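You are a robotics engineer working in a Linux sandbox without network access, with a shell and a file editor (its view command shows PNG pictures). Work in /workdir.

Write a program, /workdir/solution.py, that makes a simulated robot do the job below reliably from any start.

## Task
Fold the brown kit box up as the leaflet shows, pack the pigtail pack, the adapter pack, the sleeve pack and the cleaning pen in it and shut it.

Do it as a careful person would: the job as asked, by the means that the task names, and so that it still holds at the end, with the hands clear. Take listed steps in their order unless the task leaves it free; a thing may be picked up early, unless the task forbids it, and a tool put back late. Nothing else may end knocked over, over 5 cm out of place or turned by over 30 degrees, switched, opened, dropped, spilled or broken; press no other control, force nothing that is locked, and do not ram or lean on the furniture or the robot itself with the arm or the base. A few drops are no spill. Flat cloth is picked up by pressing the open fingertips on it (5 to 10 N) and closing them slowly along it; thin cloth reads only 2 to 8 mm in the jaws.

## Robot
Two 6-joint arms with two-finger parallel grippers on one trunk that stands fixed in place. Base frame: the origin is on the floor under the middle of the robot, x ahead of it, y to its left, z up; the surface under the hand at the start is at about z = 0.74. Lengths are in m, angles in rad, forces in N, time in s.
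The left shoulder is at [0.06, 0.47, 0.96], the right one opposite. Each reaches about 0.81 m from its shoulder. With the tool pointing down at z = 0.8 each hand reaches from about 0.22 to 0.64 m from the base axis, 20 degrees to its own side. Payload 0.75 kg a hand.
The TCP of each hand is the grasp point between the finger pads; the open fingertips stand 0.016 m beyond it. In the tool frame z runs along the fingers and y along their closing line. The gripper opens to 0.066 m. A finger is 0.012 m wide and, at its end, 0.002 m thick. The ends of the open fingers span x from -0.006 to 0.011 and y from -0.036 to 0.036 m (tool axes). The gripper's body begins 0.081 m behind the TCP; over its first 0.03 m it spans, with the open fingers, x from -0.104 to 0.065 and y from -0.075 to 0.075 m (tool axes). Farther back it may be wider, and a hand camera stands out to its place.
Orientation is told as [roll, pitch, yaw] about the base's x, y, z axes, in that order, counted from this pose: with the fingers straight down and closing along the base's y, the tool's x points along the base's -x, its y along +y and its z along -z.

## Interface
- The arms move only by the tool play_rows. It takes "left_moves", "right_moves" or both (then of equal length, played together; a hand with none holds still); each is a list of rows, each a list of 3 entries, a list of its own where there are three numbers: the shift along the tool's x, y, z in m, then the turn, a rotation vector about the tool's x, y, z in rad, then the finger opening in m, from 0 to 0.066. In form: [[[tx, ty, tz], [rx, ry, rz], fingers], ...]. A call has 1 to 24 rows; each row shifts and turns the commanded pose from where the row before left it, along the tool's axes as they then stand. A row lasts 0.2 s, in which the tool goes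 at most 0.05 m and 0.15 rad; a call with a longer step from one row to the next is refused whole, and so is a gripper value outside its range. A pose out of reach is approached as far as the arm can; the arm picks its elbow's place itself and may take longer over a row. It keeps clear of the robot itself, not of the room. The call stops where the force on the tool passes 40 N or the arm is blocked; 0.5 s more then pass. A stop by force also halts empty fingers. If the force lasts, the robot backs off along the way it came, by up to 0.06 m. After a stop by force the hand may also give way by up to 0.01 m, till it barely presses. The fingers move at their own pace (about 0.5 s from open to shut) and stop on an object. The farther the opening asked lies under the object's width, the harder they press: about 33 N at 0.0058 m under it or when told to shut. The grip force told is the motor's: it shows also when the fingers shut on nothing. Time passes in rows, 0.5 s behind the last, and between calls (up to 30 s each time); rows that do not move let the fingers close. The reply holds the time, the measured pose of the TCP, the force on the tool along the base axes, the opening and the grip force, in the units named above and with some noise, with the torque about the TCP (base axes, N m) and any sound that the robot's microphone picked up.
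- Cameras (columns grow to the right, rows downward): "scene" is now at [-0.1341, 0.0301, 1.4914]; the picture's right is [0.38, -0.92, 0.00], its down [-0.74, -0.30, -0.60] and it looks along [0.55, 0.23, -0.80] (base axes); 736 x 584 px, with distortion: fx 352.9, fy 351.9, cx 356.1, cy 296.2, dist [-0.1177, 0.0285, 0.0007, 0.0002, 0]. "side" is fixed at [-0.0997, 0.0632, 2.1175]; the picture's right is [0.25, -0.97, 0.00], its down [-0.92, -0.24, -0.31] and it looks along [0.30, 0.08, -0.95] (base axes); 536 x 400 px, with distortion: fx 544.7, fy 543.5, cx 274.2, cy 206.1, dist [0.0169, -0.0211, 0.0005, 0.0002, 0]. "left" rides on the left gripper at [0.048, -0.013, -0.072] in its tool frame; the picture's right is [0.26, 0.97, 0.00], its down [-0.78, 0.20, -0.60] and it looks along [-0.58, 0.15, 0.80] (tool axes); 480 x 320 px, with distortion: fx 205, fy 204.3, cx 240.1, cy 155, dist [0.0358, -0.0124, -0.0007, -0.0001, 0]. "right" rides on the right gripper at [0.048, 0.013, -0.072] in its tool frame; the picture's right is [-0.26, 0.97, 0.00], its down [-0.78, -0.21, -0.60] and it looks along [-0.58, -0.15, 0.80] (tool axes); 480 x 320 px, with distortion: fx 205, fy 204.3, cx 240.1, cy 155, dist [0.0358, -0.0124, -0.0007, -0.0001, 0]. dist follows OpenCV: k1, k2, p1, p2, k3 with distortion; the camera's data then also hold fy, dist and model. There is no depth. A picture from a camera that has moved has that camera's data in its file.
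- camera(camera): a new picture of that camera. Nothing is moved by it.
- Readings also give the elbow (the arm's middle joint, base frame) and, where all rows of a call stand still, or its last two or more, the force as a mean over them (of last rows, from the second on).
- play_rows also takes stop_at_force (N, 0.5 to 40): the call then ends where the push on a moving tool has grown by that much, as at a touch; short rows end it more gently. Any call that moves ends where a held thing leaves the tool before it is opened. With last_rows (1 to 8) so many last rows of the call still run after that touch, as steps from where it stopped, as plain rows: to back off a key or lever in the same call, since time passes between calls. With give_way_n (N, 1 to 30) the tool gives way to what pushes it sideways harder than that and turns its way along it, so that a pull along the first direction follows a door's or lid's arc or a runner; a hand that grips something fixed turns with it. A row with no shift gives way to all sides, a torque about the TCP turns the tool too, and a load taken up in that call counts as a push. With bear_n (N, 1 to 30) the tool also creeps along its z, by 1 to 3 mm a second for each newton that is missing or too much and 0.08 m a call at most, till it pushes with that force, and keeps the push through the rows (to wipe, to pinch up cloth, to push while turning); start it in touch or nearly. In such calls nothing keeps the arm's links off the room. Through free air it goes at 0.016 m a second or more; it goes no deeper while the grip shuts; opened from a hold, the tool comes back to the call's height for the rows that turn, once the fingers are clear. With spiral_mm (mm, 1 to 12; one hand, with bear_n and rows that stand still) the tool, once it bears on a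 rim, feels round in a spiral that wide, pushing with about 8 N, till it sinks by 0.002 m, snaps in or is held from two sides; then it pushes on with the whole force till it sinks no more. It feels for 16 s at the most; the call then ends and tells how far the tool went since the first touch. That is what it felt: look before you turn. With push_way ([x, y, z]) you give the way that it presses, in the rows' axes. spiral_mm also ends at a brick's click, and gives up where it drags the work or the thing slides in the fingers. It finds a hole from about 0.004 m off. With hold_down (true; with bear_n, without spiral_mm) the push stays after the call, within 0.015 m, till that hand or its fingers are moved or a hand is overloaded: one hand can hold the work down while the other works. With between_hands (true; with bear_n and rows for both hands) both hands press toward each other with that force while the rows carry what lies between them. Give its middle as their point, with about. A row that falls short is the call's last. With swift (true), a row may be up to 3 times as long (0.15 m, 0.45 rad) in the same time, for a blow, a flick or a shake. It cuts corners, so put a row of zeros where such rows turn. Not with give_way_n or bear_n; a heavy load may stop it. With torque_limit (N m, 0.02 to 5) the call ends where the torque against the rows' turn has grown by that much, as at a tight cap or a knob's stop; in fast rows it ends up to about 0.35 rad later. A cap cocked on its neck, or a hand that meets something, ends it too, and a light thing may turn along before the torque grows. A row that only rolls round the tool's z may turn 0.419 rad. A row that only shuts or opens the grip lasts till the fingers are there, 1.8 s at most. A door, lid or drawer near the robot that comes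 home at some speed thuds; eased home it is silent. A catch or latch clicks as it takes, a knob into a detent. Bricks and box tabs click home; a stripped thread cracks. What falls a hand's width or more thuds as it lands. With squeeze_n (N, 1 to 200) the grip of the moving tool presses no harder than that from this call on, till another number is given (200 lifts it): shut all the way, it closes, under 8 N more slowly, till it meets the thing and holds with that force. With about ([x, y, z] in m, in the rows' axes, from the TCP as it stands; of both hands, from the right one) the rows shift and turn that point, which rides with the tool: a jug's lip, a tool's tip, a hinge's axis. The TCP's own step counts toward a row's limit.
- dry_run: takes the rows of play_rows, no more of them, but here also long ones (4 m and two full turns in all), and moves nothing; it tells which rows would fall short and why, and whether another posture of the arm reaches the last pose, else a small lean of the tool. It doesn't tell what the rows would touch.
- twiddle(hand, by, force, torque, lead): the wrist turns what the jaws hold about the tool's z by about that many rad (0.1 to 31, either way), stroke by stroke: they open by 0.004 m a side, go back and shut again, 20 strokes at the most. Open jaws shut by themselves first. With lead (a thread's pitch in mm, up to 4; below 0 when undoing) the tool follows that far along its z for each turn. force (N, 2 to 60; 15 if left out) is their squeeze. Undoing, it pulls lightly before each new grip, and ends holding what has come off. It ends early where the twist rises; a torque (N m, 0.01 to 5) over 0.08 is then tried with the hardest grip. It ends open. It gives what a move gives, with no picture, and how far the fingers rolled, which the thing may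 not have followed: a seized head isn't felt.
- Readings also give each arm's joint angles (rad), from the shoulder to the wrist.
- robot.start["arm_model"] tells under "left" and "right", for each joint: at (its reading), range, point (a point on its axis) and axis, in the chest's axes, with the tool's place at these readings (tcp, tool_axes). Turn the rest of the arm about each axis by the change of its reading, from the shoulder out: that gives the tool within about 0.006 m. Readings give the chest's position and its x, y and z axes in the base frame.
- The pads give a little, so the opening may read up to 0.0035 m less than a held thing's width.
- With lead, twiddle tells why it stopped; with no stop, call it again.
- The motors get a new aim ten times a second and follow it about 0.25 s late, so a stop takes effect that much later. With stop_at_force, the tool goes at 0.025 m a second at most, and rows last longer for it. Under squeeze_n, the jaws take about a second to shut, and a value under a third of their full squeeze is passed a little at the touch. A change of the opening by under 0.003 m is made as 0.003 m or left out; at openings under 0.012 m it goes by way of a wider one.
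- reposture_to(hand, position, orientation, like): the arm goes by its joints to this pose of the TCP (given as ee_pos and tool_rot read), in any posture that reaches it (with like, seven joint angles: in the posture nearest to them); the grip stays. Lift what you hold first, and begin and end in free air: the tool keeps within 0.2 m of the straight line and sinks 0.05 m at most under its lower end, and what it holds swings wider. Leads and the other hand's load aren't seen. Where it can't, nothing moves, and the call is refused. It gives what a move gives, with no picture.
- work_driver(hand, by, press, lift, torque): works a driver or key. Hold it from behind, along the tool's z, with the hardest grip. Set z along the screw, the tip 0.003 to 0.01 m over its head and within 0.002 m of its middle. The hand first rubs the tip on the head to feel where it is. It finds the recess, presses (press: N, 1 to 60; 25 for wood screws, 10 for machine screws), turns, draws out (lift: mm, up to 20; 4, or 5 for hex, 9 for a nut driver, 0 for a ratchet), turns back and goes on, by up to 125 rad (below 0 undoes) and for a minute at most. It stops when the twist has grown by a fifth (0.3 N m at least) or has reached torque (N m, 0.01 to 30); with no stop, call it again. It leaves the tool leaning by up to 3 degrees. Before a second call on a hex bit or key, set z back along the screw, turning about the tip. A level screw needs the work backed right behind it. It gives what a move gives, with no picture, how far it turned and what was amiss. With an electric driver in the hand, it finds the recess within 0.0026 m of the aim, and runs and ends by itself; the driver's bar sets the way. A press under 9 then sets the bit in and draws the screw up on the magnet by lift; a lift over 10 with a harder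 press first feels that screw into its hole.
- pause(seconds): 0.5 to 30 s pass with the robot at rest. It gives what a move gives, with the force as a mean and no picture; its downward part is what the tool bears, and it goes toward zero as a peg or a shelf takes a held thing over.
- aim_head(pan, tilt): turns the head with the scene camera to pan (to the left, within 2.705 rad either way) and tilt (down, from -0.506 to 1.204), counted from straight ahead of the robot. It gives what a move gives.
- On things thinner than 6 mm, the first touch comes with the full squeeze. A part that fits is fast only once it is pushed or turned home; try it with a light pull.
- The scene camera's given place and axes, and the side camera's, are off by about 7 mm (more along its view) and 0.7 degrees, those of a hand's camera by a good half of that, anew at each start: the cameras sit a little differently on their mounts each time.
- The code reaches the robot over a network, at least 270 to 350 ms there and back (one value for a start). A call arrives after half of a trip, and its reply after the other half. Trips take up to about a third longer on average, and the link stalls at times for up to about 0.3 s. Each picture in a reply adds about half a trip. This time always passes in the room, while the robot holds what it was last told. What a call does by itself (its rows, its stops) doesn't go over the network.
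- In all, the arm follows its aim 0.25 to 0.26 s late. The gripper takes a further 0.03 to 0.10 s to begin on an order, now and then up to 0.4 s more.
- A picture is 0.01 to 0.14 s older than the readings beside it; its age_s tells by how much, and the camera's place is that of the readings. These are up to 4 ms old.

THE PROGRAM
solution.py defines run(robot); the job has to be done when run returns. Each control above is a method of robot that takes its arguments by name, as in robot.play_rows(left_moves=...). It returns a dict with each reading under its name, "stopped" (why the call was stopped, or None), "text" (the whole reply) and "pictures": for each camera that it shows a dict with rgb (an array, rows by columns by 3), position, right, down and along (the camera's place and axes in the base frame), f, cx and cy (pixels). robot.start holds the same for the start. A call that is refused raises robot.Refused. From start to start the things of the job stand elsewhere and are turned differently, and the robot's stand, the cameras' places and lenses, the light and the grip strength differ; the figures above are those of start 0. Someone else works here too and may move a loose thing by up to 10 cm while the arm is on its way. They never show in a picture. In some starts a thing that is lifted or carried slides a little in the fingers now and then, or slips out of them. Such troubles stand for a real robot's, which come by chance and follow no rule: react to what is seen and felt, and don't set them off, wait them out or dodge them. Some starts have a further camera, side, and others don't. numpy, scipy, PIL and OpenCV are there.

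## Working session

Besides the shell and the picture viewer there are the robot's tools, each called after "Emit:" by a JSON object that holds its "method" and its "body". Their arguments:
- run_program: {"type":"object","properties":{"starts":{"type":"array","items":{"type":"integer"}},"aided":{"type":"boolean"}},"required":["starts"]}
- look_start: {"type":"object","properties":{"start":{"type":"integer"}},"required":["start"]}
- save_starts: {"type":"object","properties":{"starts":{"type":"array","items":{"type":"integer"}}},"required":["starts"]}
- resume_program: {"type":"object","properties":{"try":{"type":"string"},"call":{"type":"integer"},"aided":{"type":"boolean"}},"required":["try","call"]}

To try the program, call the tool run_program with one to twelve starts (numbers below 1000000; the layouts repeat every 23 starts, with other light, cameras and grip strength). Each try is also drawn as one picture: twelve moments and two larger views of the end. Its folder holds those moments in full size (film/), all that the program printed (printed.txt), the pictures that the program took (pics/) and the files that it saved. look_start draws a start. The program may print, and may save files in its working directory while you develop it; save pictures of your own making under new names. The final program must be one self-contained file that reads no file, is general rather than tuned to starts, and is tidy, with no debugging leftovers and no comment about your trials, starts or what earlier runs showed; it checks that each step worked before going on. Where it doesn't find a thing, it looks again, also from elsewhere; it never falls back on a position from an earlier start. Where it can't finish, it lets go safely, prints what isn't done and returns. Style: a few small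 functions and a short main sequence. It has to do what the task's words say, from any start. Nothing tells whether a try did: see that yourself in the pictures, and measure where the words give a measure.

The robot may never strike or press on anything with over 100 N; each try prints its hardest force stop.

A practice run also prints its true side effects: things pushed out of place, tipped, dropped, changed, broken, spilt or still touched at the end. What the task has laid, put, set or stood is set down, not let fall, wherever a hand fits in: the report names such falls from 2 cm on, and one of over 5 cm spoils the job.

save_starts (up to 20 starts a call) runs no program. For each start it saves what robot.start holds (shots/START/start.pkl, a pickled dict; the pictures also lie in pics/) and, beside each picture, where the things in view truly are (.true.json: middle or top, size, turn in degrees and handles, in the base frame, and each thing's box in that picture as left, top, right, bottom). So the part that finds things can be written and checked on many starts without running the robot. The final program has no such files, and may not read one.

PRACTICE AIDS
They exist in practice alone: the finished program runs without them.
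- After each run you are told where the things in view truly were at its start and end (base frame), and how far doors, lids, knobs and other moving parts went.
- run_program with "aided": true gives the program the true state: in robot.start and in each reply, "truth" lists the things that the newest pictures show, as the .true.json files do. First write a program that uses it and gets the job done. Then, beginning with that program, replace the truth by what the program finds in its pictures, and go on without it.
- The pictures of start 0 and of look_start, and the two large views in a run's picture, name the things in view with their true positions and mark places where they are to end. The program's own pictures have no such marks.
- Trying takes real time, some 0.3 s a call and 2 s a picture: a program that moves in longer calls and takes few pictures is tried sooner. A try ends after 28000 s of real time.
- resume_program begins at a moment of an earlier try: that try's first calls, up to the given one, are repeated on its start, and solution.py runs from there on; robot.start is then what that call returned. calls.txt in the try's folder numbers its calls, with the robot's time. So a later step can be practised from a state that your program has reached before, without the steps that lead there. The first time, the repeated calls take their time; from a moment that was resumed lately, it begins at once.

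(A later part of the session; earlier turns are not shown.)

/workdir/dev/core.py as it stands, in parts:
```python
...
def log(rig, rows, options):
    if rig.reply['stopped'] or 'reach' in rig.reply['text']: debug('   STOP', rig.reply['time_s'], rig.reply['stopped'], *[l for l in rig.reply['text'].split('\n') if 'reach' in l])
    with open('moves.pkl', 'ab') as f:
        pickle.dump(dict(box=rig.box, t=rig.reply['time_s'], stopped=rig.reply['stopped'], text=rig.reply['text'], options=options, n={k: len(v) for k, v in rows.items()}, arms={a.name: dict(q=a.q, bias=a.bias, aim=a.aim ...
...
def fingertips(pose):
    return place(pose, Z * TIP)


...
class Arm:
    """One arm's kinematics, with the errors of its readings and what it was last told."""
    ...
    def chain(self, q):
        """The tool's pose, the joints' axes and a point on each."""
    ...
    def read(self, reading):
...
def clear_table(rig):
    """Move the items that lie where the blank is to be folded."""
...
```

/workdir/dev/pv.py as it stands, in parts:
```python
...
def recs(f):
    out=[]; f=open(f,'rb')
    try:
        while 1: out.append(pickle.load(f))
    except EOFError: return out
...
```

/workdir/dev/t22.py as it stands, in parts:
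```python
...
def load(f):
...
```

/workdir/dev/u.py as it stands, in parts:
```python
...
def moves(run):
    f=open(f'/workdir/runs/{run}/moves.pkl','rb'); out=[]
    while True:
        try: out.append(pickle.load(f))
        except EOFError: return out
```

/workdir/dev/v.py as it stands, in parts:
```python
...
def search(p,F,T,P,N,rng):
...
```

```bash
cd /workdir; awk '/===== far_wing/{p=1} p' runs/121_start158/log.txt | cut -c1-170 | sed 's/\[([0-9]*, -\?[0-9]*)\(, ([0-9]*, -\?[0-9]*)\)*\]//' | head -120
```

```text
===== far_wing
saved far_wing at time 1054.7
located [ 0.356 -0.108] -1.0 {}  [0.355 -0.111 -2]
   pressed right 20 9.5 [ 6.6 11.5 20.8]
station 0.36 -0.11 [ 0.34 -0.11] -1.0 0.008
station 0.36 -0.11 [ 0.34 -0.11] -1.0 0.008
station 0.36 -0.11 [ 0.34 -0.11] -1.0 0.008
   lag right 2
located [ 0.348 -0.115] 1.1 {}  [0.346 -0.117 0]
station 0.36 -0.11 [ 0.35 -0.11] 1.0 0.009
station 0.36 -0.11 [ 0.35 -0.11] 1.0 0.009
located [ 0.349 -0.115] 1.1 {}  [0.346 -0.117 0]
1087 seated gf 3.6 shift -9.4 [0.343 -0.118 2] [33 -1  1] [-24  -1   7] F [11  2 14] w56.8 
   STOP 1088.6 None left hand out of reach, approached as far as the arm can: row 1 (row 1: the arm would meet the other arm; short by 0.02 m and 0.035 rad)
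FAILED fold the far wing the left hand was stopped: None  shift, width * sin(a), push=(-np.interp(a, (22, 36), (force, push)), 0, 0)) for a in arc], 8)
    ~~~~^^^^^^^^^^^^^^^^^^^^^^^^^^^^^^^^^^^^^^^^^^^^^^^^^^^^^^^^^^^^^^^^^^^^^^^^^^^^^^^^^^^^^^^^^^^^^^^^^^^^^^^^^^^^^^^^^^^^^^^^^^^^^^^
  File "solution.py", line 1049, in work
    raise Failed(f"the {arm.name} hand was stopped: {rig.reply['stopped']}")
<run_path>.Failed: the left hand was stopped: None

located [ 0.347 -0.115] 4.9 {}  [0.343 -0.117 4]
   pressed right 20 12.0 [-1.  -0.5  5.6]
station 0.36 -0.11 [ 0.36 -0.11] 5.0 0.017
station 0.36 -0.11 [ 0.36 -0.11] 5.0 0.017
station 0.36 -0.11 [ 0.36 -0.11] 5.0 0.017
   lag right -11
located [ 0.352 -0.114] 2.7 {}  [0.347 -0.117 2]
station 0.36 -0.11 [ 0.355 -0.11 ] 3.0 0.012
station 0.36 -0.11 [ 0.355 -0.11 ] 3.0 0.012
located [ 0.352 -0.115] 1.6 {}  [0.349 -0.117 1]
1140 seated gf 5.9 shift -4.3 [0.349 -0.116 2] [38  2  1] [-19   2   7] F [16  1 11] w57.8 
1143 lifted gf 0.0 [0.345 -0.118 5] [  2 -14  25] [-53 -11  31] F [ 9 -8 -5] w55.8 
located [ 0.348 -0.115] 6.4 {}  [0.345 -0.118 5]
located [ 0.348 -0.115] 6.4 {}  [0.345 -0.118 5]
   pressed right 20 12.0 [0.2 1.3 6.3]
station 0.36 -0.11 [ 0.36 -0.11] 6.0 0.02
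station 0.36 -0.11 [ 0.36 -0.11] 6.0 0.02
station 0.36 -0.11 [ 0.36 -0.11] 6.0 0.02
   lag right -3
located [ 0.354 -0.113] 4.3 {}  [0.350 -0.115 3]
station 0.36 -0.11 [ 0.36 -0.11] 4.0 0.015
station 0.36 -0.11 [ 0.36 -0.11] 4.0 0.015
located [ 0.358 -0.116] 2.9 {}  [0.354 -0.118 2]
1175 seated gf 6.1 shift -4.5 [0.353 -0.118 3] [38  4  1] [-19   3   7] F [15  3 11] w57.8 
1178 lifted gf 0.2 [0.350 -0.118 6] [  1 -13  26] [-54 -11  33] F [ 7 -8 -4] w55.8 
located [ 0.354 -0.116] 6.6 {}  [0.350 -0.118 6]
located [ 0.354 -0.116] 6.7 {}  [0.350 -0.118 6]
   pressed right 20 12.0 [ 0.  -1.1 10.8]
station 0.36 -0.11 [ 0.36 -0.11] 7.0 0.02
station 0.36 -0.11 [ 0.36 -0.11] 7.0 0.02
located [ 0.365 -0.128] 2.5 {}  [0.363 -0.130 2]
1207 seated gf 8.7 shift -2.0 [0.363 -0.130 2] [41  2  1] [-17   2   7] F [19  0  8] w58.4 
1210 lifted gf 0.0 [0.364 -0.126 5] Rw=5 [  0 -20  25] [-56 -17  31] F [ 8 -9 -4] w55.8 
located [ 0.366 -0.124] 5.2 {}  [0.364 -0.126 5]
station 0.36 -0.11 [ 0.36 -0.11] 5.0 0.019
station 0.36 -0.11 [ 0.36 -0.11] 5.0 0.019
station 0.36 -0.11 [ 0.36 -0.11] 5.0 0.019
   lag right -8
located [ 0.353 -0.102] 7.8 {}  [0.349 -0.105 7]
station 0.36 -0.11 [ 0.36 -0.11] 8.0 0.02
station 0.36 -0.11 [ 0.36 -0.11] 8.0 0.02
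station 0.36 -0.11 [ 0.36 -0.11] 8.0 0.02
   lag right 7
located [ 0.359 -0.109] 7.2 {}  [0.354 -0.112 7]
station 0.36 -0.11 [ 0.36 -0.11] 7.0 0.02
station 0.36 -0.11 [ 0.36 -0.11] 7.0 0.02
located [ 0.367 -0.111] 5.2 {}  [0.364 -0.113 5]
1236 seated gf 8.2 shift -3.4 [0.364 -0.113 5] [39  2  1] [-19   2   7] F [20 -1  8] w58.4 
1239 lifted gf 3.7 [0.366 -0.112 7] Rw=39 [25  6 26] [-31   6  32] F [13 -3 -6] w56.8 
1242 set [0.366 -0.112 7] Rw=16 [52 -1 12] [-3  0 16] F [-1  1  3] w55.8 
1248 upright gf 2.3 [0.366 -0.112 7] Rw=99 [-14  -5  34] [-70  -4  42] F [11 -7 -3] w56.8 
1252 folded gf 0.1 [0.366 -0.112 7] Rw=172 [-35  -3   7] [-89  -2  14] F [-1  1 20] w55.1 
1261 far wing [0.366 -0.112 7] Rw=96 [-78 458 323] [-46 504 323] F [ 4 -3  2] w55.8 
===== near_wing
saved near_wing at time 1260.6
located [ 0.368 -0.109] 7.3 {}  [0.367 -0.111 7]
   pressed right 20 12.0 [ 7.4 10.6 12. ]
station 0.388 -0.11 [ 0.418 -0.12 ] 7.0 0.009
station 0.388 -0.11 [ 0.418 -0.12 ] 7.0 0.009
station 0.388 -0.11 [ 0.418 -0.12 ] 7.0 0.009
   lag right 9
located [ 0.397 -0.119] 1.7 {}  [0.395 -0.122 1]
station 0.388 -0.11 [ 0.398 -0.11 ] 2.0 0.012
station 0.388 -0.11 [ 0.398 -0.11 ] 2.0 0.012
station 0.388 -0.11 [ 0.398 -0.11 ] 2.0 0.012
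   lag right 0
located [ 0.397 -0.109] 2.3 {}  [0.395 -0.111 1]
station 0.388 -0.11 [ 0.398 -0.11 ] 2.0 0.009
station 0.388 -0.11 [ 0.398 -0.11 ] 2.0 0.009
located [ 0.383 -0.098] 7.6 {}  [0.381 -0.101 7]
   STOP 1295.8 None left hand out of reach, approached as far as the arm can: row 5 (row 5: the arm would meet the robot's body; short by 0.004 m and 0.0 rad)
FAILED fold the near wing the left hand was stopped: None , attitude, width + clear, 12, lean).pose, 0.056)
    ~~~^^^^^^^^^^^^^^^^^^^^^^^^^^^^^^^^^^^^^^^^^^^^^^^^^^^^^^^^^^^^^^^^^^^^^^^
  File "solution.py", line 1068, in hop
    work(rig, arm, [pose], 16)
    ~~~~^^^^^^^^^^^^^^^^^^^^^^
  File "solution.py", line 1049, in work
    raise Failed(f"the {arm.name} hand was stopped: {rig.reply['stopped']}")
<run_path>.Failed: the left hand was stopped: None

located [ 0.382 -0.098] 7.1 {}  [0.381 -0.101 7]
   pressed right 20 12.0 [-0.5 -0.6 16.4]
station 0.388 -0.11 [ 0.418 -0.12 ] 7.0 0.009
station 0.388 -0.11 [ 0.418 -0.12 ] 7.0 0.009
station 0.388 -0.11 [ 0.418 -0.12 ] 7.0 0.009
   lag right 23
located [ 0.405 -0.12 ] 3.2 {}  [0.403 -0.123 2]
station 0.388 -0.11 [ 0.403 -0.11 ] 3.0 0.01
station 0.388 -0.11 [ 0.403 -0.11 ] 3.0 0.01
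station 0.388 -0.11 [ 0.403 -0.11 ] 3.0 0.01
   lag right 0
located [ 0.404 -0.108] 3.9 {}  [0.402 -0.111 3]
station 0.388 -0.11 [ 0.403 -0.11 ] 4.0 0.007
station 0.388 -0.11 [ 0.403 -0.11 ] 4.0 0.007
located [ 0.391 -0.1  ] 8.2 {}  [0.389 -0.103 7]
   STOP 1348.9 None left hand out of reach, approached as far as the arm can: row 1 (row 1: the arm would meet the robot's body; short by 0.005 m and 0.0 rad)
   STOP 1350.2 None left hand out of reach, approached as far as the arm can: row 2 (row 2: the arm would meet the robot's body; short by 0.01 m and 0.017 rad)
FAILED fold the near wing the left hand was stopped: None ^^^
  File "solution.py", line 1216, in stroke
    work(rig, arm, [Mark(frame(position=-0.0125 * Z) @ outside, -3 * Z), *seat], 4, wait=1)
```

```bash
cd /workdir; cat dev/tr.py | head -30; python3 dev/tr.py 121_start158 1075 1125 r
```

```text
"""tips in the base frame (mm): tr.py RUN t0 t1"""
import sys; sys.path.insert(0,'/workdir/dev')
from pv import *
d=glob.glob('/workdir/runs/%s*'%sys.argv[1])[0]
for m in recs(d+'/moves.pkl'):
    if float(sys.argv[2])<=m['t']<=float(sys.argv[3]):
        s='%.0f'%m['t']
        for n,a in m['arms'].items():
            if len(sys.argv)>4 and n[0] not in sys.argv[4]: continue
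            tip=C.place(a['pose'],C.Z*C.TIP)-(0,0,.74); cmd=C.place(a['command'],C.Z*C.TIP)-(0,0,.74)
            s+=' %s%s %s lead %s p%s F%s w%.0f'%(n[0].upper(),m['n'].get(n+'_moves',''),*(','.join('%.0f'%x for x in v) for v in (tip*1000,(cmd-tip)*1000,a['push'],a['force'])),a['width']*1000)
        print(s,(m['stopped'] or '')[:30],'REACH' if 'out of reach' in m['text'] else '')
1076 R2 361,71,11 lead -11,-28,-57 p7,0,-24 F3,3,2 w0  
1078 R 361,71,10 lead -10,-28,-57 p7,0,-24 F1,2,1 w0  
1082 R 361,70,10 lead -10,-27,-56 p7,0,-24 F1,2,1 w0  
1084 R 360,70,9 lead -10,-27,-56 p7,0,-24 F-0,1,2 w0  
1087 R 360,70,9 lead -9,-27,-55 p7,0,-24 F0,1,2 w0  
1089 R 360,70,9 lead -9,-27,-55 p7,0,-24 F1,1,1 w0  REACH
1091 R 357,71,9 lead -6,-29,-55 p7,0,-24 F-0,1,2 w0  
1093 R 357,71,9 lead -6,-29,-55 p7,0,-24 F0,1,2 w0  
1095 R 357,71,8 lead -6,-29,-55 p7,0,-24 F-0,1,1 w0  
1099 R 357,71,8 lead -6,-29,-55 p7,0,-24 F-0,0,2 w0  
1102 R8 321,113,58 lead -2,-12,-39 p0,0,0 F1,2,-5 w0  
1103 R3 322,113,59 lead -3,-12,-41 p0,0,0 F0,-0,-4 w0  
1105 R6 316,90,140 lead 3,-8,-38 p0,0,0 F-1,1,-5 w0  
1109 R15 258,-373,331 lead 4,5,-3 p0,0,0 F1,-0,-4 w0  
1110 R1 257,-374,332 lead 4,6,-3 p0,0,0 F0,0,-4 w0  
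1114 R15 318,100,133 lead -1,-11,-55 p0,0,0 F-4,-7,2 w0  
1116 R5 321,105,67 lead -6,-18,-58 p0,0,0 F-4,-6,2 w0  
1120 R11 297,93,28 lead -10,-27,-60 p0,0,-10 F0,2,2 w0  
1121 R4 289,82,8 lead -13,-31,-62 p0,0,-22 F-1,-0,6 w0  
1123 R4 315,82,8 lead -5,-25,-56 p2,1,-22 F-7,-8,5 w0  
1124 R4 308,83,8 lead -13,-23,-58 p0,0,-22 F-4,-10,7 w0  
```

```bash
cd /workdir; python3 dev/tr.py 121_start158 1030 1079 r; cd dev; python3 - <<'E'
import sys,glob
from pv import *
d=glob.glob('/workdir/runs/121_start158')[0]
for m in recs(d+'/moves.pkl'):
    if 1062<m['t']<1077: print(m['t'],m['n'],m['arms']['right']['q'].round(3),(m['arms']['right']['aim']-m['arms']['right']['q']).round(3),m['arms']['right']['bias'].round(3)); last=m
print(last['text'])
E
```

```text
1030 R 359,92,8 lead -35,-14,-49 p0,7,-19 F6,-4,23 w0  
1034 R 359,92,8 lead -36,-14,-49 p0,7,-19 F4,-8,26 w0  
1038 R 359,92,8 lead -35,-14,-49 p0,7,-19 F4,-5,24 w0  
1040 R 359,92,8 lead -35,-14,-49 p0,7,-19 F4,-5,23 w0  
1046 R 359,92,8 lead -35,-14,-49 p0,7,-19 F4,-6,25 w0  
1048 R 359,92,8 lead -35,-14,-49 p0,7,-19 F4,-5,24 w0  
1052 R 359,92,8 lead -35,-14,-49 p0,7,-19 F4,-5,24 w0  
1055 R 359,92,8 lead -35,-14,-49 p0,7,-19 F4,-5,24 w0  
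1058 R10 363,94,20 lead 9,-7,6 p0,0,0 F6,10,-6 w0  
1060 R2 363,92,88 lead 10,-4,11 p0,0,0 F-2,-2,-4 w0  
1061 R2 323,102,87 lead 10,-7,6 p0,0,0 F7,12,-4 w0  
1063 R5 322,100,20 lead 9,-7,-11 p0,0,0 F-3,-4,4 w0  
1066 R9 325,100,8 lead -5,-23,-37 p0,0,-10 F-0,-0,14 w0  
1068 R4 325,100,8 lead -14,-35,-57 p0,0,-20 F7,12,21 w0  
1070 R5 311,91,7 lead -30,-15,-38 p-2,-0,-20 F10,7,13 w0  
1072 R4 308,91,7 lead -8,-25,-51 p0,0,-20 F-10,-20,34 w0  
1075 R4 361,72,11 lead -6,-24,-49 p7,0,-20 F-0,1,0 w0  
1076 R2 361,71,11 lead -11,-28,-57 p7,0,-24 F3,3,2 w0  
1078 R 361,71,10 lead -10,-28,-57 p7,0,-24 F1,2,1 w0  
1062.8 {'right_moves': 5} [ 1.059  0.858  1.338  0.475  0.437 -0.514] [-0.004  0.003 -0.006 -0.012 -0.001  0.013] [ 0.001  0.01  -0.013 -0.009  0.003  0.006]
1066.3 {'right_moves': 9} [ 1.057  0.886  1.325  0.472  0.423 -0.515] [-0.001  0.004  0.002  0.016 -0.009 -0.014] [-0.001  0.011 -0.015 -0.013  0.003  0.01 ]
1067.9 {'right_moves': 4} [ 1.054  0.886  1.327  0.49   0.426 -0.531] [ 0.002  0.005  0.    -0.001 -0.012  0.003] [-0.001  0.011 -0.015 -0.013  0.003  0.01 ]
1069.9 {'right_moves': 5} [ 1.069  0.853  1.39   0.487  0.414 -0.52 ] [ 0.014  0.012 -0.008  0.001 -0.037  0.011] [-0.001  0.011 -0.015 -0.013  0.003  0.01 ]
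1071.6 {'right_moves': 4} [ 1.073  0.85   1.394  0.491  0.414 -0.519] [ 0.01   0.015 -0.012 -0.003 -0.037  0.01 ] [-0.001  0.011 -0.015 -0.013  0.003  0.01 ]
1074.6 {'right_moves': 4} [ 0.985  0.852  1.387  0.503  0.389 -0.526] [ 0.098  0.013 -0.005 -0.015 -0.012  0.017] [-0.001  0.011 -0.015 -0.013  0.003  0.01 ]
1075.9 {'right_moves': 2} [ 0.984  0.852  1.389  0.504  0.389 -0.529] [ 0.1    0.013 -0.007 -0.016 -0.012  0.02 ] [-0.001  0.011 -0.015 -0.013  0.003  0.01 ]
time_s: 1075.9
left_ee_pos: [0.2679, 0.3559, 1.0823]
left_tool_rot: [0.031, -0.04, -0.579]
left_force: [-1.0, 0.6, 0.8]
left_ft_torque: [0.03, 0.0, 0.0]
left_grip_width: 0.0558
left_grip_force: 0.1
left_joint angles: [0.525, -0.428, 0.0, 1.918, -0.03, 1.611, -0.054]
left_elbow: [-0.001, 0.5049, 1.258]
right_ee_pos: [0.3637, 0.0532, 0.7597]
right_tool_rot: [0.15, -0.566, 1.049]
right_force: [3.0, 3.3, 2.4]
right_ft_torque: [-0.07, 0.01, 0.05]
right_grip_width: 0.0
right_grip_force: 0.1
right_joint angles: [0.984, 0.852, 0.0, 1.389, 0.501, 0.391, -0.524]
right_elbow: [0.2069, -0.249, 1.1131]
right joints allow a turn about the tool's z of: [3.491, -2.443]
chest position: [0.0001, 0.0, 0.9599]
chest axes: [[1.0, 0.0, 0.0], [0.0, 1.0, 0.0], [0.0, 0.0, 1.0]]
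head pan, tilt: [0.098, 0.949]
stops so far: 1, the hardest at 40 N
```

```bash
cd /workdir/dev; python3 - <<'E'
import sys,glob,re
from pv import *
d=glob.glob('/workdir/runs/121_start158')[0]
for m in recs(d+'/moves.pkl'):
    if 1066<m['t']<1075: print(m['t'],m['stopped'],[l for l in m['text'].split('\n') if not re.match(r'(left|right)_|chest|head pan|time_s|right joints|left joints',l)])
print()
# all runs: where the count of stops grows without a stop being told
for d in sorted(glob.glob('/workdir/runs/12*')+glob.glob('/workdir/runs/118*')):
    n=0; out=[]
    for m in recs(d+'/moves.pkl'):
        f=re.search(r'stops so far: (\d+)',m['text']); k=int(f.group(1)) if f else 0
        if k>n: out.append('%d%s'%(m['t'],'' if m['stopped'] else '!'))
        n=max(n,k)
    print(d[-12:],out)
E
grep -n -B2 -A3 ' 1071.6 s' /workdir/runs/121_start158/calls.txt
```

```text
1066.3 None ['stops so far: 1, the hardest at 40 N']
1067.9 None ['stops so far: 1, the hardest at 40 N']
1069.9 None ['stops so far: 1, the hardest at 40 N']
1071.6 None ['stops so far: 1, the hardest at 40 N']
1074.6 None ['stops so far: 1, the hardest at 40 N']

118_start139 ['404', '408']
118_start140 ['129', '398', '424']
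118_start141 ['414', '438']
118_start143 ['153', '412', '418', '459']
118_start144 ['493']
118_start145 []
118_start146 ['415', '419']
118_start147 ['142', '436']
118_start148 []
118_start149 ['456']
118_start150 ['411', '438']
118_start151 ['581', '1023']
120_start142 ['364!', '467', '515', '569', '627']
121_start153 ['341', '583', '590', '645', '1159']
121_start154 ['230']
121_start155 ['518', '524', '528', '1128']
121_start156 ['332']
121_start157 ['407', '423', '1084', '1111']
121_start158 ['642']
121_start159 ['510', '1135']
121_start160 ['282', '476', '981', '1016']
121_start161 ['519', '574', '593', '1055']
121_start165 ['298', '316', '402', '465', '468']
121_start173 ['473', '486', '1026']
121_start188 ['208', '300', '432']
616-616 1067.9 s play_rows
617-617 1069.9 s play_rows
618:618 1071.6 s play_rows
619-619 1072.4 s camera
620-620 1074.6 s play_rows
621-621 1075.9 s play_rows
```

```bash
cd /workdir/dev; cat pv.py | head -30; cat > t25.py <<'E'
"""mismatch of goal and pose in free air: t25.py prefixes"""
import sys,glob,re
from pv import *
import pickle
allv=[]
for p in sys.argv[1:]:
  for d in sorted(glob.glob('/workdir/runs/%s*'%p)):
    r=pickle.load(open(sorted(glob.glob(d+'/far_side.pkl')+glob.glob(d+'/clear_table.pkl'))[0],'rb'))
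    arms={}
    for s in r['arms']:
        a=C.Arm.__new__(C.Arm); a.__dict__.update(s); arms[a.name]=a
    out=[]
    for m in recs(d+'/moves.pkl'):
        for n,a in m['arms'].items():
            if n+'_moves' in m['n'] and m['n'][n+'_moves']<24 and not a['push'].any() and C.fingertips(a['pose'])[2]>0.74+0.075 and not m['stopped']:
                e=np.linalg.norm((arms[n].chain(a['aim'])[0]-arms[n].chain(a['q'])[0])[:3,3])*1000
                allv.append(e)
                if e>17: out.append('%s%d:%d'%(n[0],m['t'],e))
    print(d[-12:],' '.join(out[:22]),len(out))
print(np.percentile(allv,[50,75,90,95,99]))
E
python3 t25.py 118 121
```

```text
"""saved scene pictures of a run, with the state that the program had then"""
import sys,glob,json,pickle,os,numpy as np,cv2
sys.path.insert(0,'/workdir/dev')
import core as C
C.debug=lambda *a:None
def recs(f):
    out=[]; f=open(f,'rb')
    try:
        while 1: out.append(pickle.load(f))
    except EOFError: return out
class Run:
    def __init__(s,run):
        s.d=glob.glob('/workdir/runs/%s*'%run)[0]
        times=[float(l.split()[1]) for l in open(s.d+'/calls.txt') if 'camera' in l]
        pics=[p for p in sorted(glob.glob(s.d+'/pics/*.png'),key=lambda p:int(os.path.basename(p).split('_')[0])) if '/000_' not in p]
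        s.pics=list(zip(times[-len(pics):],pics)); s.moves=recs(s.d+'/moves.pkl')
        f=[f for f in glob.glob(s.d+'/*.pkl') if not f.endswith(('moves.pkl','looks.pkl','survey.pkl'))][0]
        s.rest=pickle.load(open(f,'rb'))['rest']
    def at(s,t,cam='scene'):
        t,p=[(a,p) for a,p in s.pics if a>=t-.5 and cam in p][0]
        pic=json.load(open(p[:-4]+'.json')); pic['rgb']=cv2.imread(p)[...,::-1].copy()
        m=[m for m in s.moves if m['t']<=t][-1]
        return C.View(pic,C.camera_pose(pic)@s.rest['head_error']),m['box'],dict(m['rest']['folds'])
def overlay(view,box,folds,k=3):
    im=cv2.resize(view.rgb[...,::-1],None,fx=k,fy=k,interpolation=cv2.INTER_CUBIC); P=C.panel_poses(box,folds); al=[]
    for n,(c,_) in C.SLABS.items():
        p=(view.project(C.place(P[n],c[:len(c)//2]))+.5)*k; al.append(p); cv2.polylines(im,[p.astype(np.int32)],True,(255,255,0),1,cv2.LINE_AA)
    for n,m in C.match_outline(view,box,folds,2).items():
        for r in m: cv2.circle(im,tuple(((r[3:5]+.5)*k).astype(int)),2,(0,0,255),-1)
    al=np.vstack(al); x0,y0=np.maximum(al.min(0).astype(int)-50,0); x1,y1=al.max(0).astype(int)+50
118_start139  0
118_start140  0
118_start141  0
118_start143  0
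118_start144  0
118_start145  0
118_start146 r523:26 1
118_start147  0
118_start148  0
118_start149  0
118_start150  0
118_start151  0
121_start153  0
121_start154  0
121_start155  0
121_start156  0
121_start157  0
121_start158 r1105:49 r1109:17 r1113:47 r1152:45 r1153:44 r1188:40 r1189:39 r1266:37 r1267:37 r1310:32 r1319:31 r1364:28 r1373:25 r1415:24 r1425:20 r1480:18 16
121_start159  0
121_start160  0
121_start161  0
121_start165  0
121_start173  0
121_start188  0
[ 2.6714  3.7487  5.1304  5.9018 10.5288]
```

```bash
cd /workdir; for s in 165 188; do echo "== $s"; awk '/===== near_side/{p=1} p' runs/121_start$s/log.txt | grep -v '^ *~\|^  File\|^    \(raise\|work\|hop\|if\)\|^<run\|^$' | cut -c1-190 | sed 's/\[([0-9]*, -\?[0-9]*)\(, ([0-9]*, -\?[0-9]*)\)*\]//' | awk '!/^station/ || $0!=last {print} {last=$0}' | head -42; done
```

```text
== 165
===== near_side
saved near_side at time 260.9
station 0.399 0.195 [0.384 0.035] 30.0 -0.004
station 0.399 0.195 [0.369 0.045] 30.0 0.014
located [0.305 0.137] 38.7 {}  [0.306 0.131 38]
   pressed left 20 12.0 [ 1.2 -2.3 20.3]
station 0.399 0.195 [0.369 0.045] 30.0 0.014
located [0.305 0.137] 38.7 {}  [0.306 0.131 38]
   pressed right 16 10.0 [ 4.   3.  18.7]
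   lag left 0
   lag right -15
   STOP 298.1 stopped in row 3 (left hand): the force on the tool passed its limit at 40 N (the readings are from after the stop); the commanded pose is now the measured one
located [0.37  0.047] 32.4 {}  [0.369 0.041 32]
station 0.399 0.195 [0.369 0.045] 30.0 0.014
station 0.399 0.195 [0.369 0.055] 32.0 0.018
   lag left -2
located [0.371 0.057] 32.8 {}  [0.370 0.050 32]
station 0.399 0.195 [0.369 0.045] 30.0 0.014
station 0.399 0.195 [0.359 0.065] 33.0 0.009
   lag left 3
   STOP 316.1 stopped in row 4 (left hand): the force on the tool passed its limit at 40 N (the readings are from after the stop); the commanded pose is now the measured one
located [0.363 0.066] 33.3 {}  [0.362 0.060 33]
station 0.399 0.195 [0.369 0.045] 30.0 0.014
station 0.399 0.195 [0.359 0.065] 33.0 0.01
located [0.355 0.057] 32.9 {}  [0.354 0.051 32]
   STOP 331.0 None right hand out of reach, approached as far as the arm can: row 3 (row 3: the arm would meet the robot's body; short by 0.004 m and 0.0 rad)
   STOP 332.1 None right hand out of reach, approached as far as the arm can: row 1 (row 1: the arm would meet the robot's body; short by 0.016 m and 0.035 rad)
FAILED raise the near side the right hand was stopped: None ^^
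station 0.399 0.195 [0.384 0.035] 30.0 -0.004
station 0.399 0.195 [0.369 0.045] 30.0 0.014
located [0.355 0.055] 32.9 {}  [0.354 0.049 32]
   pressed left 20 12.0 [-1.5 -2.9 27.5]
station 0.399 0.195 [0.369 0.045] 30.0 0.014
station 0.399 0.195 [0.359 0.065] 33.0 0.009
   lag left 4
located [0.357 0.069] 32.7 {}  [0.357 0.062 32]
station 0.399 0.195 [0.369 0.045] 30.0 0.014
station 0.399 0.195 [0.359 0.065] 33.0 0.009
located [0.356 0.065] 32.6 {}  [0.355 0.058 32]
   STOP 373.7 None right hand out of reach, approached as far as the arm can: row 3 (row 3: the arm would meet the robot's body; short by 0.009 m and 0.0 rad)
FAILED raise the near side the right hand was stopped: None  attitude, width + clear, 12, lean).pose, 0.056)
station 0.399 0.195 [0.384 0.035] 30.0 -0.004
== 188
===== near_side
saved near_side at time 260.2
station 0.399 0.195 [0.384 0.035] 30.0 -0.004
station 0.399 0.195 [0.374 0.045] 30.0 0.019
located [0.303 0.147] 41.1 {}  [0.303 0.143 40]
   pressed left 20 11.3 [ 1.3 -2.5 20.2]
station 0.399 0.195 [0.374 0.045] 30.0 0.019
located [0.303 0.147] 41.1 {}  [0.303 0.143 40]
   pressed right 16 10.0 [ 4.3  3.4 17.4]
   lag left 1
   lag right -14
   STOP 300.3 stopped in row 3 (left hand): the force on the tool passed its limit at 40 N (the readings are from after the stop); the commanded pose is now the measured one
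located [0.375 0.05 ] 33.8 {}  [0.374 0.045 33]
station 0.399 0.195 [0.374 0.045] 30.0 0.019
station 0.399 0.195 [0.369 0.065] 34.0 0.02
   lag left -1
located [0.37  0.068] 34.5 {}  [0.368 0.063 34]
station 0.399 0.195 [0.374 0.045] 30.0 0.019
located [0.37  0.067] 34.5 {}  [0.369 0.063 34]
   pressed right 16 10.0 [ 0.7 -0.4 20.2]
   lag left 0
   lag right -2
located [0.376 0.044] 30.6 {}  [0.375 0.039 30]
station 0.399 0.195 [0.374 0.045] 30.0 0.019
station 0.399 0.195 [0.364 0.055] 31.0 0.01
   lag left 0
located [0.364 0.057] 31.2 {}  [0.363 0.052 30]
station 0.399 0.195 [0.364 0.055] 31.0 0.011
located [0.357 0.048] 31.0 {}  [0.355 0.043 30]
   STOP 354.2 None right hand out of reach, approached as far as the arm can: row 2 (row 2: the arm would meet the robot's body; short by 0.004 m and 0.0 rad)
   STOP 355.3 None right hand out of reach, approached as far as the arm can: row 1 (row 1: the arm would meet the robot's body; short by 0.017 m and 0.035 rad)
FAILED raise the near side the right hand was stopped: None ^^
station 0.399 0.195 [0.384 0.035] 30.0 -0.004
station 0.399 0.195 [0.374 0.045] 30.0 0.019
located [0.357 0.046] 31.0 {}  [0.355 0.041 30]
   pressed left 20 10.3 [-1.3 -3.1 26. ]
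station 0.399 0.195 [0.374 0.045] 30.0 0.019
station 0.399 0.195 [0.364 0.055] 31.0 0.011
   lag left 8
located [0.36  0.055] 30.6 {}  [0.359 0.050 30]
station 0.399 0.195 [0.374 0.045] 30.0 0.019
station 0.399 0.195 [0.364 0.055] 31.0 0.01
```

```bash
cd /workdir; cat > dev/lg.sh <<'E'
#!/bin/bash
# lg.sh RUN STEP [NEXTSTEP] : a tidy part of a run's log
awk -v a="===== $2" -v b="===== ${3:-zzz}" 'index($0,a){p=1} index($0,b){p=0} p' /workdir/runs/$1*/log.txt | grep -v '^ *~\|^  File\|^    \(raise\|work\|hop\|if\|return\|rig\)\|^<run\|^$\|^saved\|^ *\^' | sed 's/\[([0-9]*, -\?[0-9]*)\(, ([0-9]*, -\?[0-9]*)\)*\]//; s/ (the readings are from.*//; s/out of reach, approached as far as the arm can/short/' | cut -c1-${W:-150} | awk '!/^station/ || $0!=last {print} {last=$0}'
E
chmod +x dev/lg.sh; dev/lg.sh 121_start156 near_side fold_ears | head -24; echo; dev/lg.sh 121_start173 pack fold_flap | grep -B14 -A6 FAILED
```

```text
===== near_side
station 0.399 0.195 [0.404 0.195] 0.0 0.011
station 0.399 0.195 [0.384 0.165] 30.0 0.009
station 0.399 0.195 [0.404 0.195] 0.0 0.011
station 0.399 0.195 [0.404 0.195] 1.0 0.011
   lag right 27
FAILED raise the near side the right hand does not reach [0.432 0.116 0.759] 
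station 0.399 0.195 [0.404 0.195] 0.0 0.011
station 0.399 0.195 [0.384 0.165] 30.0 0.009
station 0.399 0.195 [0.404 0.195] 0.0 0.011
located [0.383 0.202] 6.2 {}  [0.374 0.207 7]
located [0.384 0.202] 6.3 {}  [0.374 0.207 7]
   pressed right 20 12.0 [-0.9  0.3 25. ]
station 0.399 0.195 [0.404 0.195] 0.0 0.011
located [0.381 0.199] 6.1 {}  [0.372 0.204 7]
   pressed left 14 4.0 [-1.  -0.6 18.8]
   lag right 5
   lag left -1
located [0.401 0.195] 1.0 {}  [0.392 0.201 2]
station 0.399 0.195 [0.404 0.195] 0.0 0.011
station 0.399 0.195 [0.404 0.195] 1.0 0.011
located [0.389 0.198] 0.5 {}  [0.380 0.203 1]
 321 seated gf 10.5 shift 0.0 [0.379 0.203 1] [-5  0  5] [55 -1  0] F [19 -5  7] w59.6 
 325 lifted gf 0.0 [0.379 0.203 1] Ls=5 [-34  -4  45] [22 -2 39] F [-1  1 -5] w56.0 

 725 put [0.343 0.059 1] [-60 -31   9] [-13 -31  10] F [-1  0  2] w46.8 
located [0.345 0.06 ] 1.2 {}  [0.343 0.059 1]
station 0.34 0.07 [0.34 0.06] 1.0 0.012
   cle []
   ada [(0.69, array([ 0.569, -0.155, -1.092]))]
   sle [(0.14, array([ 0.527, -0.129, -0.394])), (0.04, array([ 0.422, -0.135,  1.162]))]
 740 at item [0.343 0.059 1] [ -4 -31   1] [-4 30 10] F [  0 -12   4] w62.0 
 745 gripped [0.343 0.059 1] [ -4 -19   3] [-4 23 10] F [ 0 -3  3] w43.0 
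located [0.345 0.061] 1.2 {}  [0.343 0.059 1]
 754 put [0.343 0.059 1] [-60  52  10] [-18  52  10] F [-2 -4  3] w42.4 
located [0.345 0.061] 1.2 {}  [0.343 0.059 1]
station 0.34 0.07 [0.34 0.06] 1.0 0.012
   cle [(0.54, array([ 0.24 , -0.171,  1.312])), (0.45, array([ 0.25 , -0.142,  1.122]))]
   sle [(0.15, array([ 0.346, -0.152,  1.401])), (0.04, array([0.226, 0.062, 0.544]))]
FAILED pack the items the left hand does not reach [ 0.244 -0.164  0.761] 
located [0.345 0.06 ] 1.2 {}  [0.343 0.059 1]
station 0.34 0.07 [0.34 0.06] 1.0 0.012
   cle [(0.65, array([ 0.239, -0.16 ,  1.381]))]
   sle [(0.6, array([ 0.395, -0.234,  1.651])), (0.0, array([ 0.21 , -0.172, -0.035]))]
items {'cle': array([ 0.239, -0.16 ,  1.381]), 'sle': array([ 0.395, -0.234,  1.651])}
   cle [(0.79, array([ 0.241, -0.162,  1.381])), (0.27, array([ 0.25 , -0.191, -0.853]))]
```

```bash
cd /workdir; dev/lg.sh 121_start159 lock_front pack | grep -v '^station\|^located.*{} '; echo; dev/lg.sh 121_start161 lock_front pack | grep -v '^station\|^located.*{} '
```

```text
===== lock_front
   pressed left 20 12.0 [-0.7 -0.3 24.7]
located [0.362 0.196] -1.7 {'front wall': 0}  [0.359 0.195 -2]
 492 seated gf 3.3 shift -8.7 [0.358 0.194 -2] FW=13 [46 -8  3] [-3 -9 33] F [ 8  1 -5] w57.1 
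 496 lifted gf 1.9 [0.358 0.194 -2] FW=61 LFe=75 Ls=64 Rs=62 RFe=74 [ 22 -12  39] [-27 -13  68] F [16 -7  1] w56.9 
 499 set [0.358 0.194 -2] WT=35 FW=21 LFe=62 RFe=63 [92  0 14] [43  0 42] F [0 0 3] w55.9 
located [0.364 0.195] -1.2 {'front wall': 17}  [0.358 0.194 -2] IW=26
   STOP 510.8 stopped in row 17 (left hand): the force on the tool passed its limit at 40 N
 515 raised [0.357 0.194 -2] FW=85 LFe=98 RFe=98 [-20 -94  43] [-20 -76  72] F [ -3 -12   4] w34.0 
 518 pinned gf 8.0 [0.357 0.194 -2] WT=38 FW=88 LFe=106 RFe=106 [-20 -92  48] [-20 -83  62] F [ 1  3 14] w16.3 
 534 side [0.360 0.193 -3] WT=44 Ls=82 LFe=89 [-19 -94  47] [-19 -85  61] F [-1 -1 16] w16.3 
 544 side [0.360 0.194 -3] WT=55 Rs=82 FW=84 IW=30 RFe=89 [-19 -95  46] [-19 -86  59] F [-3 -3 17] w16.1 
 555 64 [0.369 0.186 -7 tilt 1] WT=41 FW=89 IW=103 Rs=85 Ls=85 [17  2 41] [-25   3  24] F [-8 -6 16] w45.4 
   squeezed -2 0.0162 13.2
 563 eased gf 22.1 [0.364 0.189 -5] WT=61 IW=119 Rs=88 Ls=88 [ 43 -98  31] [ 44 -83  25] F [-3  1  8] w15.8 
 567 pressed [0.364 0.189 -5] [-25 -92  41] [-25 -82  56] F [-3 -3 27] w18.1 
   squeezed -2 0.0154 22.1
 575 eased gf 3.1 [0.363 0.188 -5] [ 42 -98  31] [ 43 -83  25] F [-4  4  5] w16.1 
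 580 pressed [0.363 0.188 -5] WT=74 IW=106 [-26 -91  40] [-26 -81  56] F [ 3  6 29] w18.4 
   squeezed -2 0.0154 21.7
 588 eased gf 5.8 [0.363 0.188 -5] WT=64 IW=115 [ 41 -98  29] [ 42 -83  23] F [-4  3  4] w16.3 
 593 pressed [0.363 0.188 -5] WT=69 IW=111 [-27 -92  40] [-27 -82  55] F [ 0  2 30] w18.4 
 611 rolled [0.373 0.211 -4] Ls=74 LFe=75 IW=63 Rs=74 [-115  159  324] [-98 191 324] F [ 1 -2 -3] w36.4 
located [0.387 0.211] -1.7 {'front wall': 49}  [0.373 0.211 -4]
FAILED lock the front wall the front wall does not stay up 
   pressed left 20 12.0 [-1.1  1.5 28.3]
   lag left 5
located [0.36  0.187] -2.9 {'front wall': 51}  [0.345 0.188 -5]
located [0.359 0.188] -2.9 {'front wall': 50}  [0.346 0.188 -5]
 645 raised [0.346 0.188 -5] WT=28 IW=52 FW=85 LFe=102 RFe=104 Rs=71 [-21 -93  42] [-21 -75  71] F [ -4 -12   4] w34.2 
 648 pinned gf 10.2 [0.346 0.188 -5] [-20 -92  47] [-20 -83  62] F [ 1  1 16] w17.5 
 662 side [0.351 0.187 -6] WT=31 Ls=79 LFe=89 [-19 -93  48] [-19 -84  62] F [-1 -2 16] w16.6 
 672 side [0.352 0.187 -6] Rs=80 IW=62 RFe=89 [-18 -94  46] [-19 -85  60] F [ 0  0 15] w16.5 
 683 64 [0.363 0.178 -10] FW=89 IW=106 Rs=84 Ls=84 [17  3 48] [-30   4  29] F [-17 -13  26] w50.5 
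   squeezed -2 0.0232 16.9
   squeezed 4 0.0147 13.3
 693 eased gf 6.2 [0.357 0.186 -5] WT=61 IW=118 Rs=88 Ls=88 [ 46 -98  32] [ 47 -83  26] F [-2  2  5] w16.1 
 697 pressed [0.357 0.186 -5] WT=69 IW=111 [-24 -93  41] [-24 -83  56] F [ 0  1 24] w18.0 
   squeezed -2 0.0154 21.8
 705 eased gf 4.3 [0.357 0.186 -5] WT=63 IW=117 [ 49 -98  30] [ 49 -83  24] F [ 0 -1  5] w16.3 
 710 pressed [0.357 0.186 -5] WT=80 IW=101 [-24 -92  40] [-24 -81  55] F [ 0  6 26] w18.6 
   squeezed -2 0.0161 22.4
 719 eased gf 3.2 [0.358 0.188 -5] [ 48 -99  26] [ 49 -82  19] F [-2  2  6] w17.5 
 724 pressed [0.358 0.188 -5] [-25 -93  40] [-25 -83  55] F [-3 -3 32] w18.4 
 743 rolled [0.359 0.187 -5] [-118  151  324] [-101  185  323] F [ 1 -1 -2] w37.5 
located [0.363 0.188] -4.7 {'front wall': 91}  [0.359 0.187 -5]

===== lock_front
   pressed left 20 7.9 [-3.7  2.9 27.9]
   STOP 574.7 stopped in row 4 (left hand): the force on the tool passed its limit at 50 N
   lag left 8
located [0.361 0.189] -1.8 {'front wall': 0}  [0.354 0.196 -1]
   STOP 593.4 stopped in row 9 (right hand): the force on the tool passed its limit at 40 N
FAILED lock the front wall the right hand was stopped: stopped in row 9 (right hand): the force on the tool passed its limit at 40 N
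   pressed left 20 10.7 [-4.2  2.9 30.3]
located [0.356 0.183] -2.3 {'front wall': 0}  [0.349 0.190 -2]
 637 seated gf 6.5 shift -3.0 [0.348 0.188 -2] WT=63 [52 -7  1] [ 2 -8 30] F [11  0 -1] w57.9 
 641 lifted gf 1.6 [0.348 0.188 -2] WT=60 FW=54 LFe=70 Ls=63 Rs=61 RFe=69 [29 -8 41] [-19  -9  70] F [ 8 -2 -4] w56.3 
 644 set [0.348 0.188 -2] WT=54 FW=19 LFe=61 RFe=62 [92  0 12] [44  0 40] F [1 0 3] w55.8 
located [0.357 0.181] -2.0 {'front wall': 14}  [0.348 0.188 -2]
 656 raised [0.348 0.187 -2] WT=46 FW=90 LFe=106 RFe=106 [-21 -90  45] [-21 -71  75] F [ -4 -12   5] w34.7 
 659 pinned gf 5.9 [0.348 0.187 -2] WT=57 IW=0 LFe=111 RFe=111 [-20 -90  47] [-20 -82  60] F [ 0  3 12] w15.2 
 672 side [0.349 0.187 -2] WT=64 Ls=86 LFe=90 [-20 -92  46] [-20 -84  59] F [-1 -1 14] w15.0 
 681 side [0.350 0.188 -3] WT=81 FW=85 Rs=86 RFe=93 [-19 -93  44] [-19 -85  57] F [-2 -2 13] w14.9 
 692 64 [0.353 0.184 -4 tilt 1] WT=94 RFe=90 FW=89 IW=59 Rs=90 Ls=90 [19 -3 33] [-22  -3  17] F [-7 -5  6] w44.2 
   squeezed -2 0.0166 15.1
 699 eased gf 29.3 [0.350 0.184 -3] WT=71 IW=109 [ 41 -98  29] [ 41 -83  23] F [-7  7 12] w16.2 
 703 pressed [0.350 0.184 -3] WT=80 IW=101 [-27 -89  42] [-27 -80  55] F [-1 -1 24] w16.3  heard: click, click
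 721 rolled [0.358 0.179 -1] WT=90 [-112  163  322] [-95 195 322] F [ 2 -1 -2] w36.3 
located [0.364 0.172] -2.3 {'front wall': 91}  [0.358 0.179 -1]
```

```bash
cd /workdir/dev; python3 - <<'E'
import sys,glob,re
from pv import *
for d in sorted(glob.glob('/workdir/runs/118*')+glob.glob('/workdir/runs/12*')):
    out=['%d:%s'%(m['t'],re.search(r'heard: (.*)',m['text']).group(1)[:24]) for m in recs(d+'/moves.pkl') if 'heard' in m['text']]
    log=open(d+'/log.txt').read()
    print(d[-12:],out,re.findall(r'camera .*heard.*',log),'presses',len(re.findall(r'\d pressed',log)),re.findall(r'creased .*?(WT=\d+)',log),re.findall(r"'wall top': (\d+)",log))
E
grep -n 'WT=\|IW=' /workdir/runs/121_start159/log.txt | tail -4 | cut -c1-140; ls /workdir/runs/121_start159 /workdir/runs/121_start159/film; ./lg.sh 121_start159 crease lock_front | grep -v '^station\|^located.*{} '
```

```text
118_start139 ['572:click, click'] [] presses 1 ['WT=53'] ['19', '68']
118_start140 [] [] presses 3 ['WT=59'] ['9', '62']
118_start141 ['582:click, click'] [] presses 1 ['WT=47'] ['21', '67']
118_start143 ['598:click, click'] [] presses 1 ['WT=61'] ['2', '19', '63']
118_start144 ['697:click, click'] [] presses 1 ['WT=53'] ['23', '66']
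118_start145 ['554:click, click'] [] presses 2 ['WT=41'] ['19', '63']
118_start146 ['626:click, click'] [] presses 2 ['WT=55'] ['10', '65']
118_start147 ['580:click, click'] [] presses 1 ['WT=43'] ['19', '63']
118_start148 ['555:click, click'] [] presses 3 ['WT=41'] ['17', '62']
118_start149 ['635:click, click'] [] presses 2 ['WT=50'] ['12', '69']
118_start150 ['611:click, click'] [] presses 1 ['WT=45'] ['14', '65']
118_start151 ['675:click, click'] [] presses 1 ['WT=50'] ['7', '64']
120_start142 [] [] presses 0 [] []
121_start153 ['737:click, click'] [] presses 1 ['WT=61'] ['10', '63']
121_start154 ['664:click, click'] [] presses 1 ['WT=60'] ['7', '19', '62']
121_start155 ['695:click, click'] [] presses 1 ['WT=65'] ['10', '66']
121_start156 [] [] presses 3 ['WT=59'] ['17', '63']
121_start157 ['613:click, click'] [] presses 1 ['WT=46'] ['20', '62']
121_start158 ['779:click, click'] [] presses 1 ['WT=60'] ['7', '19', '64']
121_start159 [] [] presses 6 ['WT=39'] ['18', '64']
121_start160 ['630:click, click'] [] presses 2 ['WT=61'] ['14', '66']
121_start161 ['703:click, click'] [] presses 1 ['WT=60'] ['11', '63']
121_start165 [] [] presses 0 [] []
121_start173 ['633:click, click'] [] presses 1 ['WT=60'] ['10', '64']
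121_start188 [] [] presses 0 [] []
210: 693 eased gf 6.2 [0.357 0.186 -5] WT=61 IW=118 Rs=88 Ls=88 [ 46 -98  32] [ 47 -83  26] F [-2  2  5] w16.1 
211: 697 pressed [0.357 0.186 -5] WT=69 IW=111 [-24 -93  41] [-24 -83  56] F [ 0  1 24] w18.0 
213: 705 eased gf 4.3 [0.357 0.186 -5] WT=63 IW=117 [ 49 -98  30] [ 49 -83  24] F [ 0 -1  5] w16.3 
214: 710 pressed [0.357 0.186 -5] WT=80 IW=101 [-24 -92  40] [-24 -81  55] F [ 0  6 26] w18.6 
/workdir/runs/121_start159:
calls.txt
clear_table.pkl
crease.pkl
end.pkl
far_side.pkl
far_wing.pkl
film
film.png
fold_ears.pkl
fold_flap.pkl
lift_lid.pkl
lock_front.pkl
log.txt
looks.pkl
moves.pkl
near_side.pkl
near_wing.pkl
pack.pkl
pics
place.pkl
printed.txt
shut.pkl
solution.py
survey.pkl

/workdir/runs/121_start159/film:
00_0s.png
01_648s.png
02_831s.png
03_897s.png
04_1003s.png
05_1055s.png
06_1110s.png
07_1168s.png
08_1244s.png
09_1258s.png
10_1286s.png
11_1300s.png
===== crease
   pressed left 20 12.0 [ 0.9 -1.3 23.6]
 424 seated gf 10.1 shift -3.5 [0.360 0.196 -2] [54  1 -1] [-6  0  5] F [12  2 -2] w60.3 
 428 lifted gf 1.7 [0.360 0.197 -2] IW=54 WT=14 [22  2 49] [-35   0  56] F [15 -4  5] w56.9 
 431 set [0.360 0.197 -2] IW=25 WT=0 [65  0 11] [10  0 16] F [-1  1  2] w55.6 
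located [0.364 0.198] -1.5 {'wall top': 18}  [0.360 0.197 -2]
   pressed left 20 10.0 [ 1.4  0.3 27. ]
 448 under gf 0.2 [0.359 0.194 -2] [24  3  6] [-11   3  50] F [ 7 -4  3] w55.9 
 452 root gf 1.5 [0.359 0.194 -2] IW=54 WT=76 RFe=69 LFe=69 [-10  -7  24] [-44  -8  69] F [13 -2  6] w56.3 
 460 creased [0.359 0.194 -2] WT=39 IW=28 RFe=63 LFe=62 [  20 -126    2] F [ 0  0 26] w0.0 
located [0.363 0.195] -1.7 {'wall top': 64}  [0.359 0.194 -2]
```

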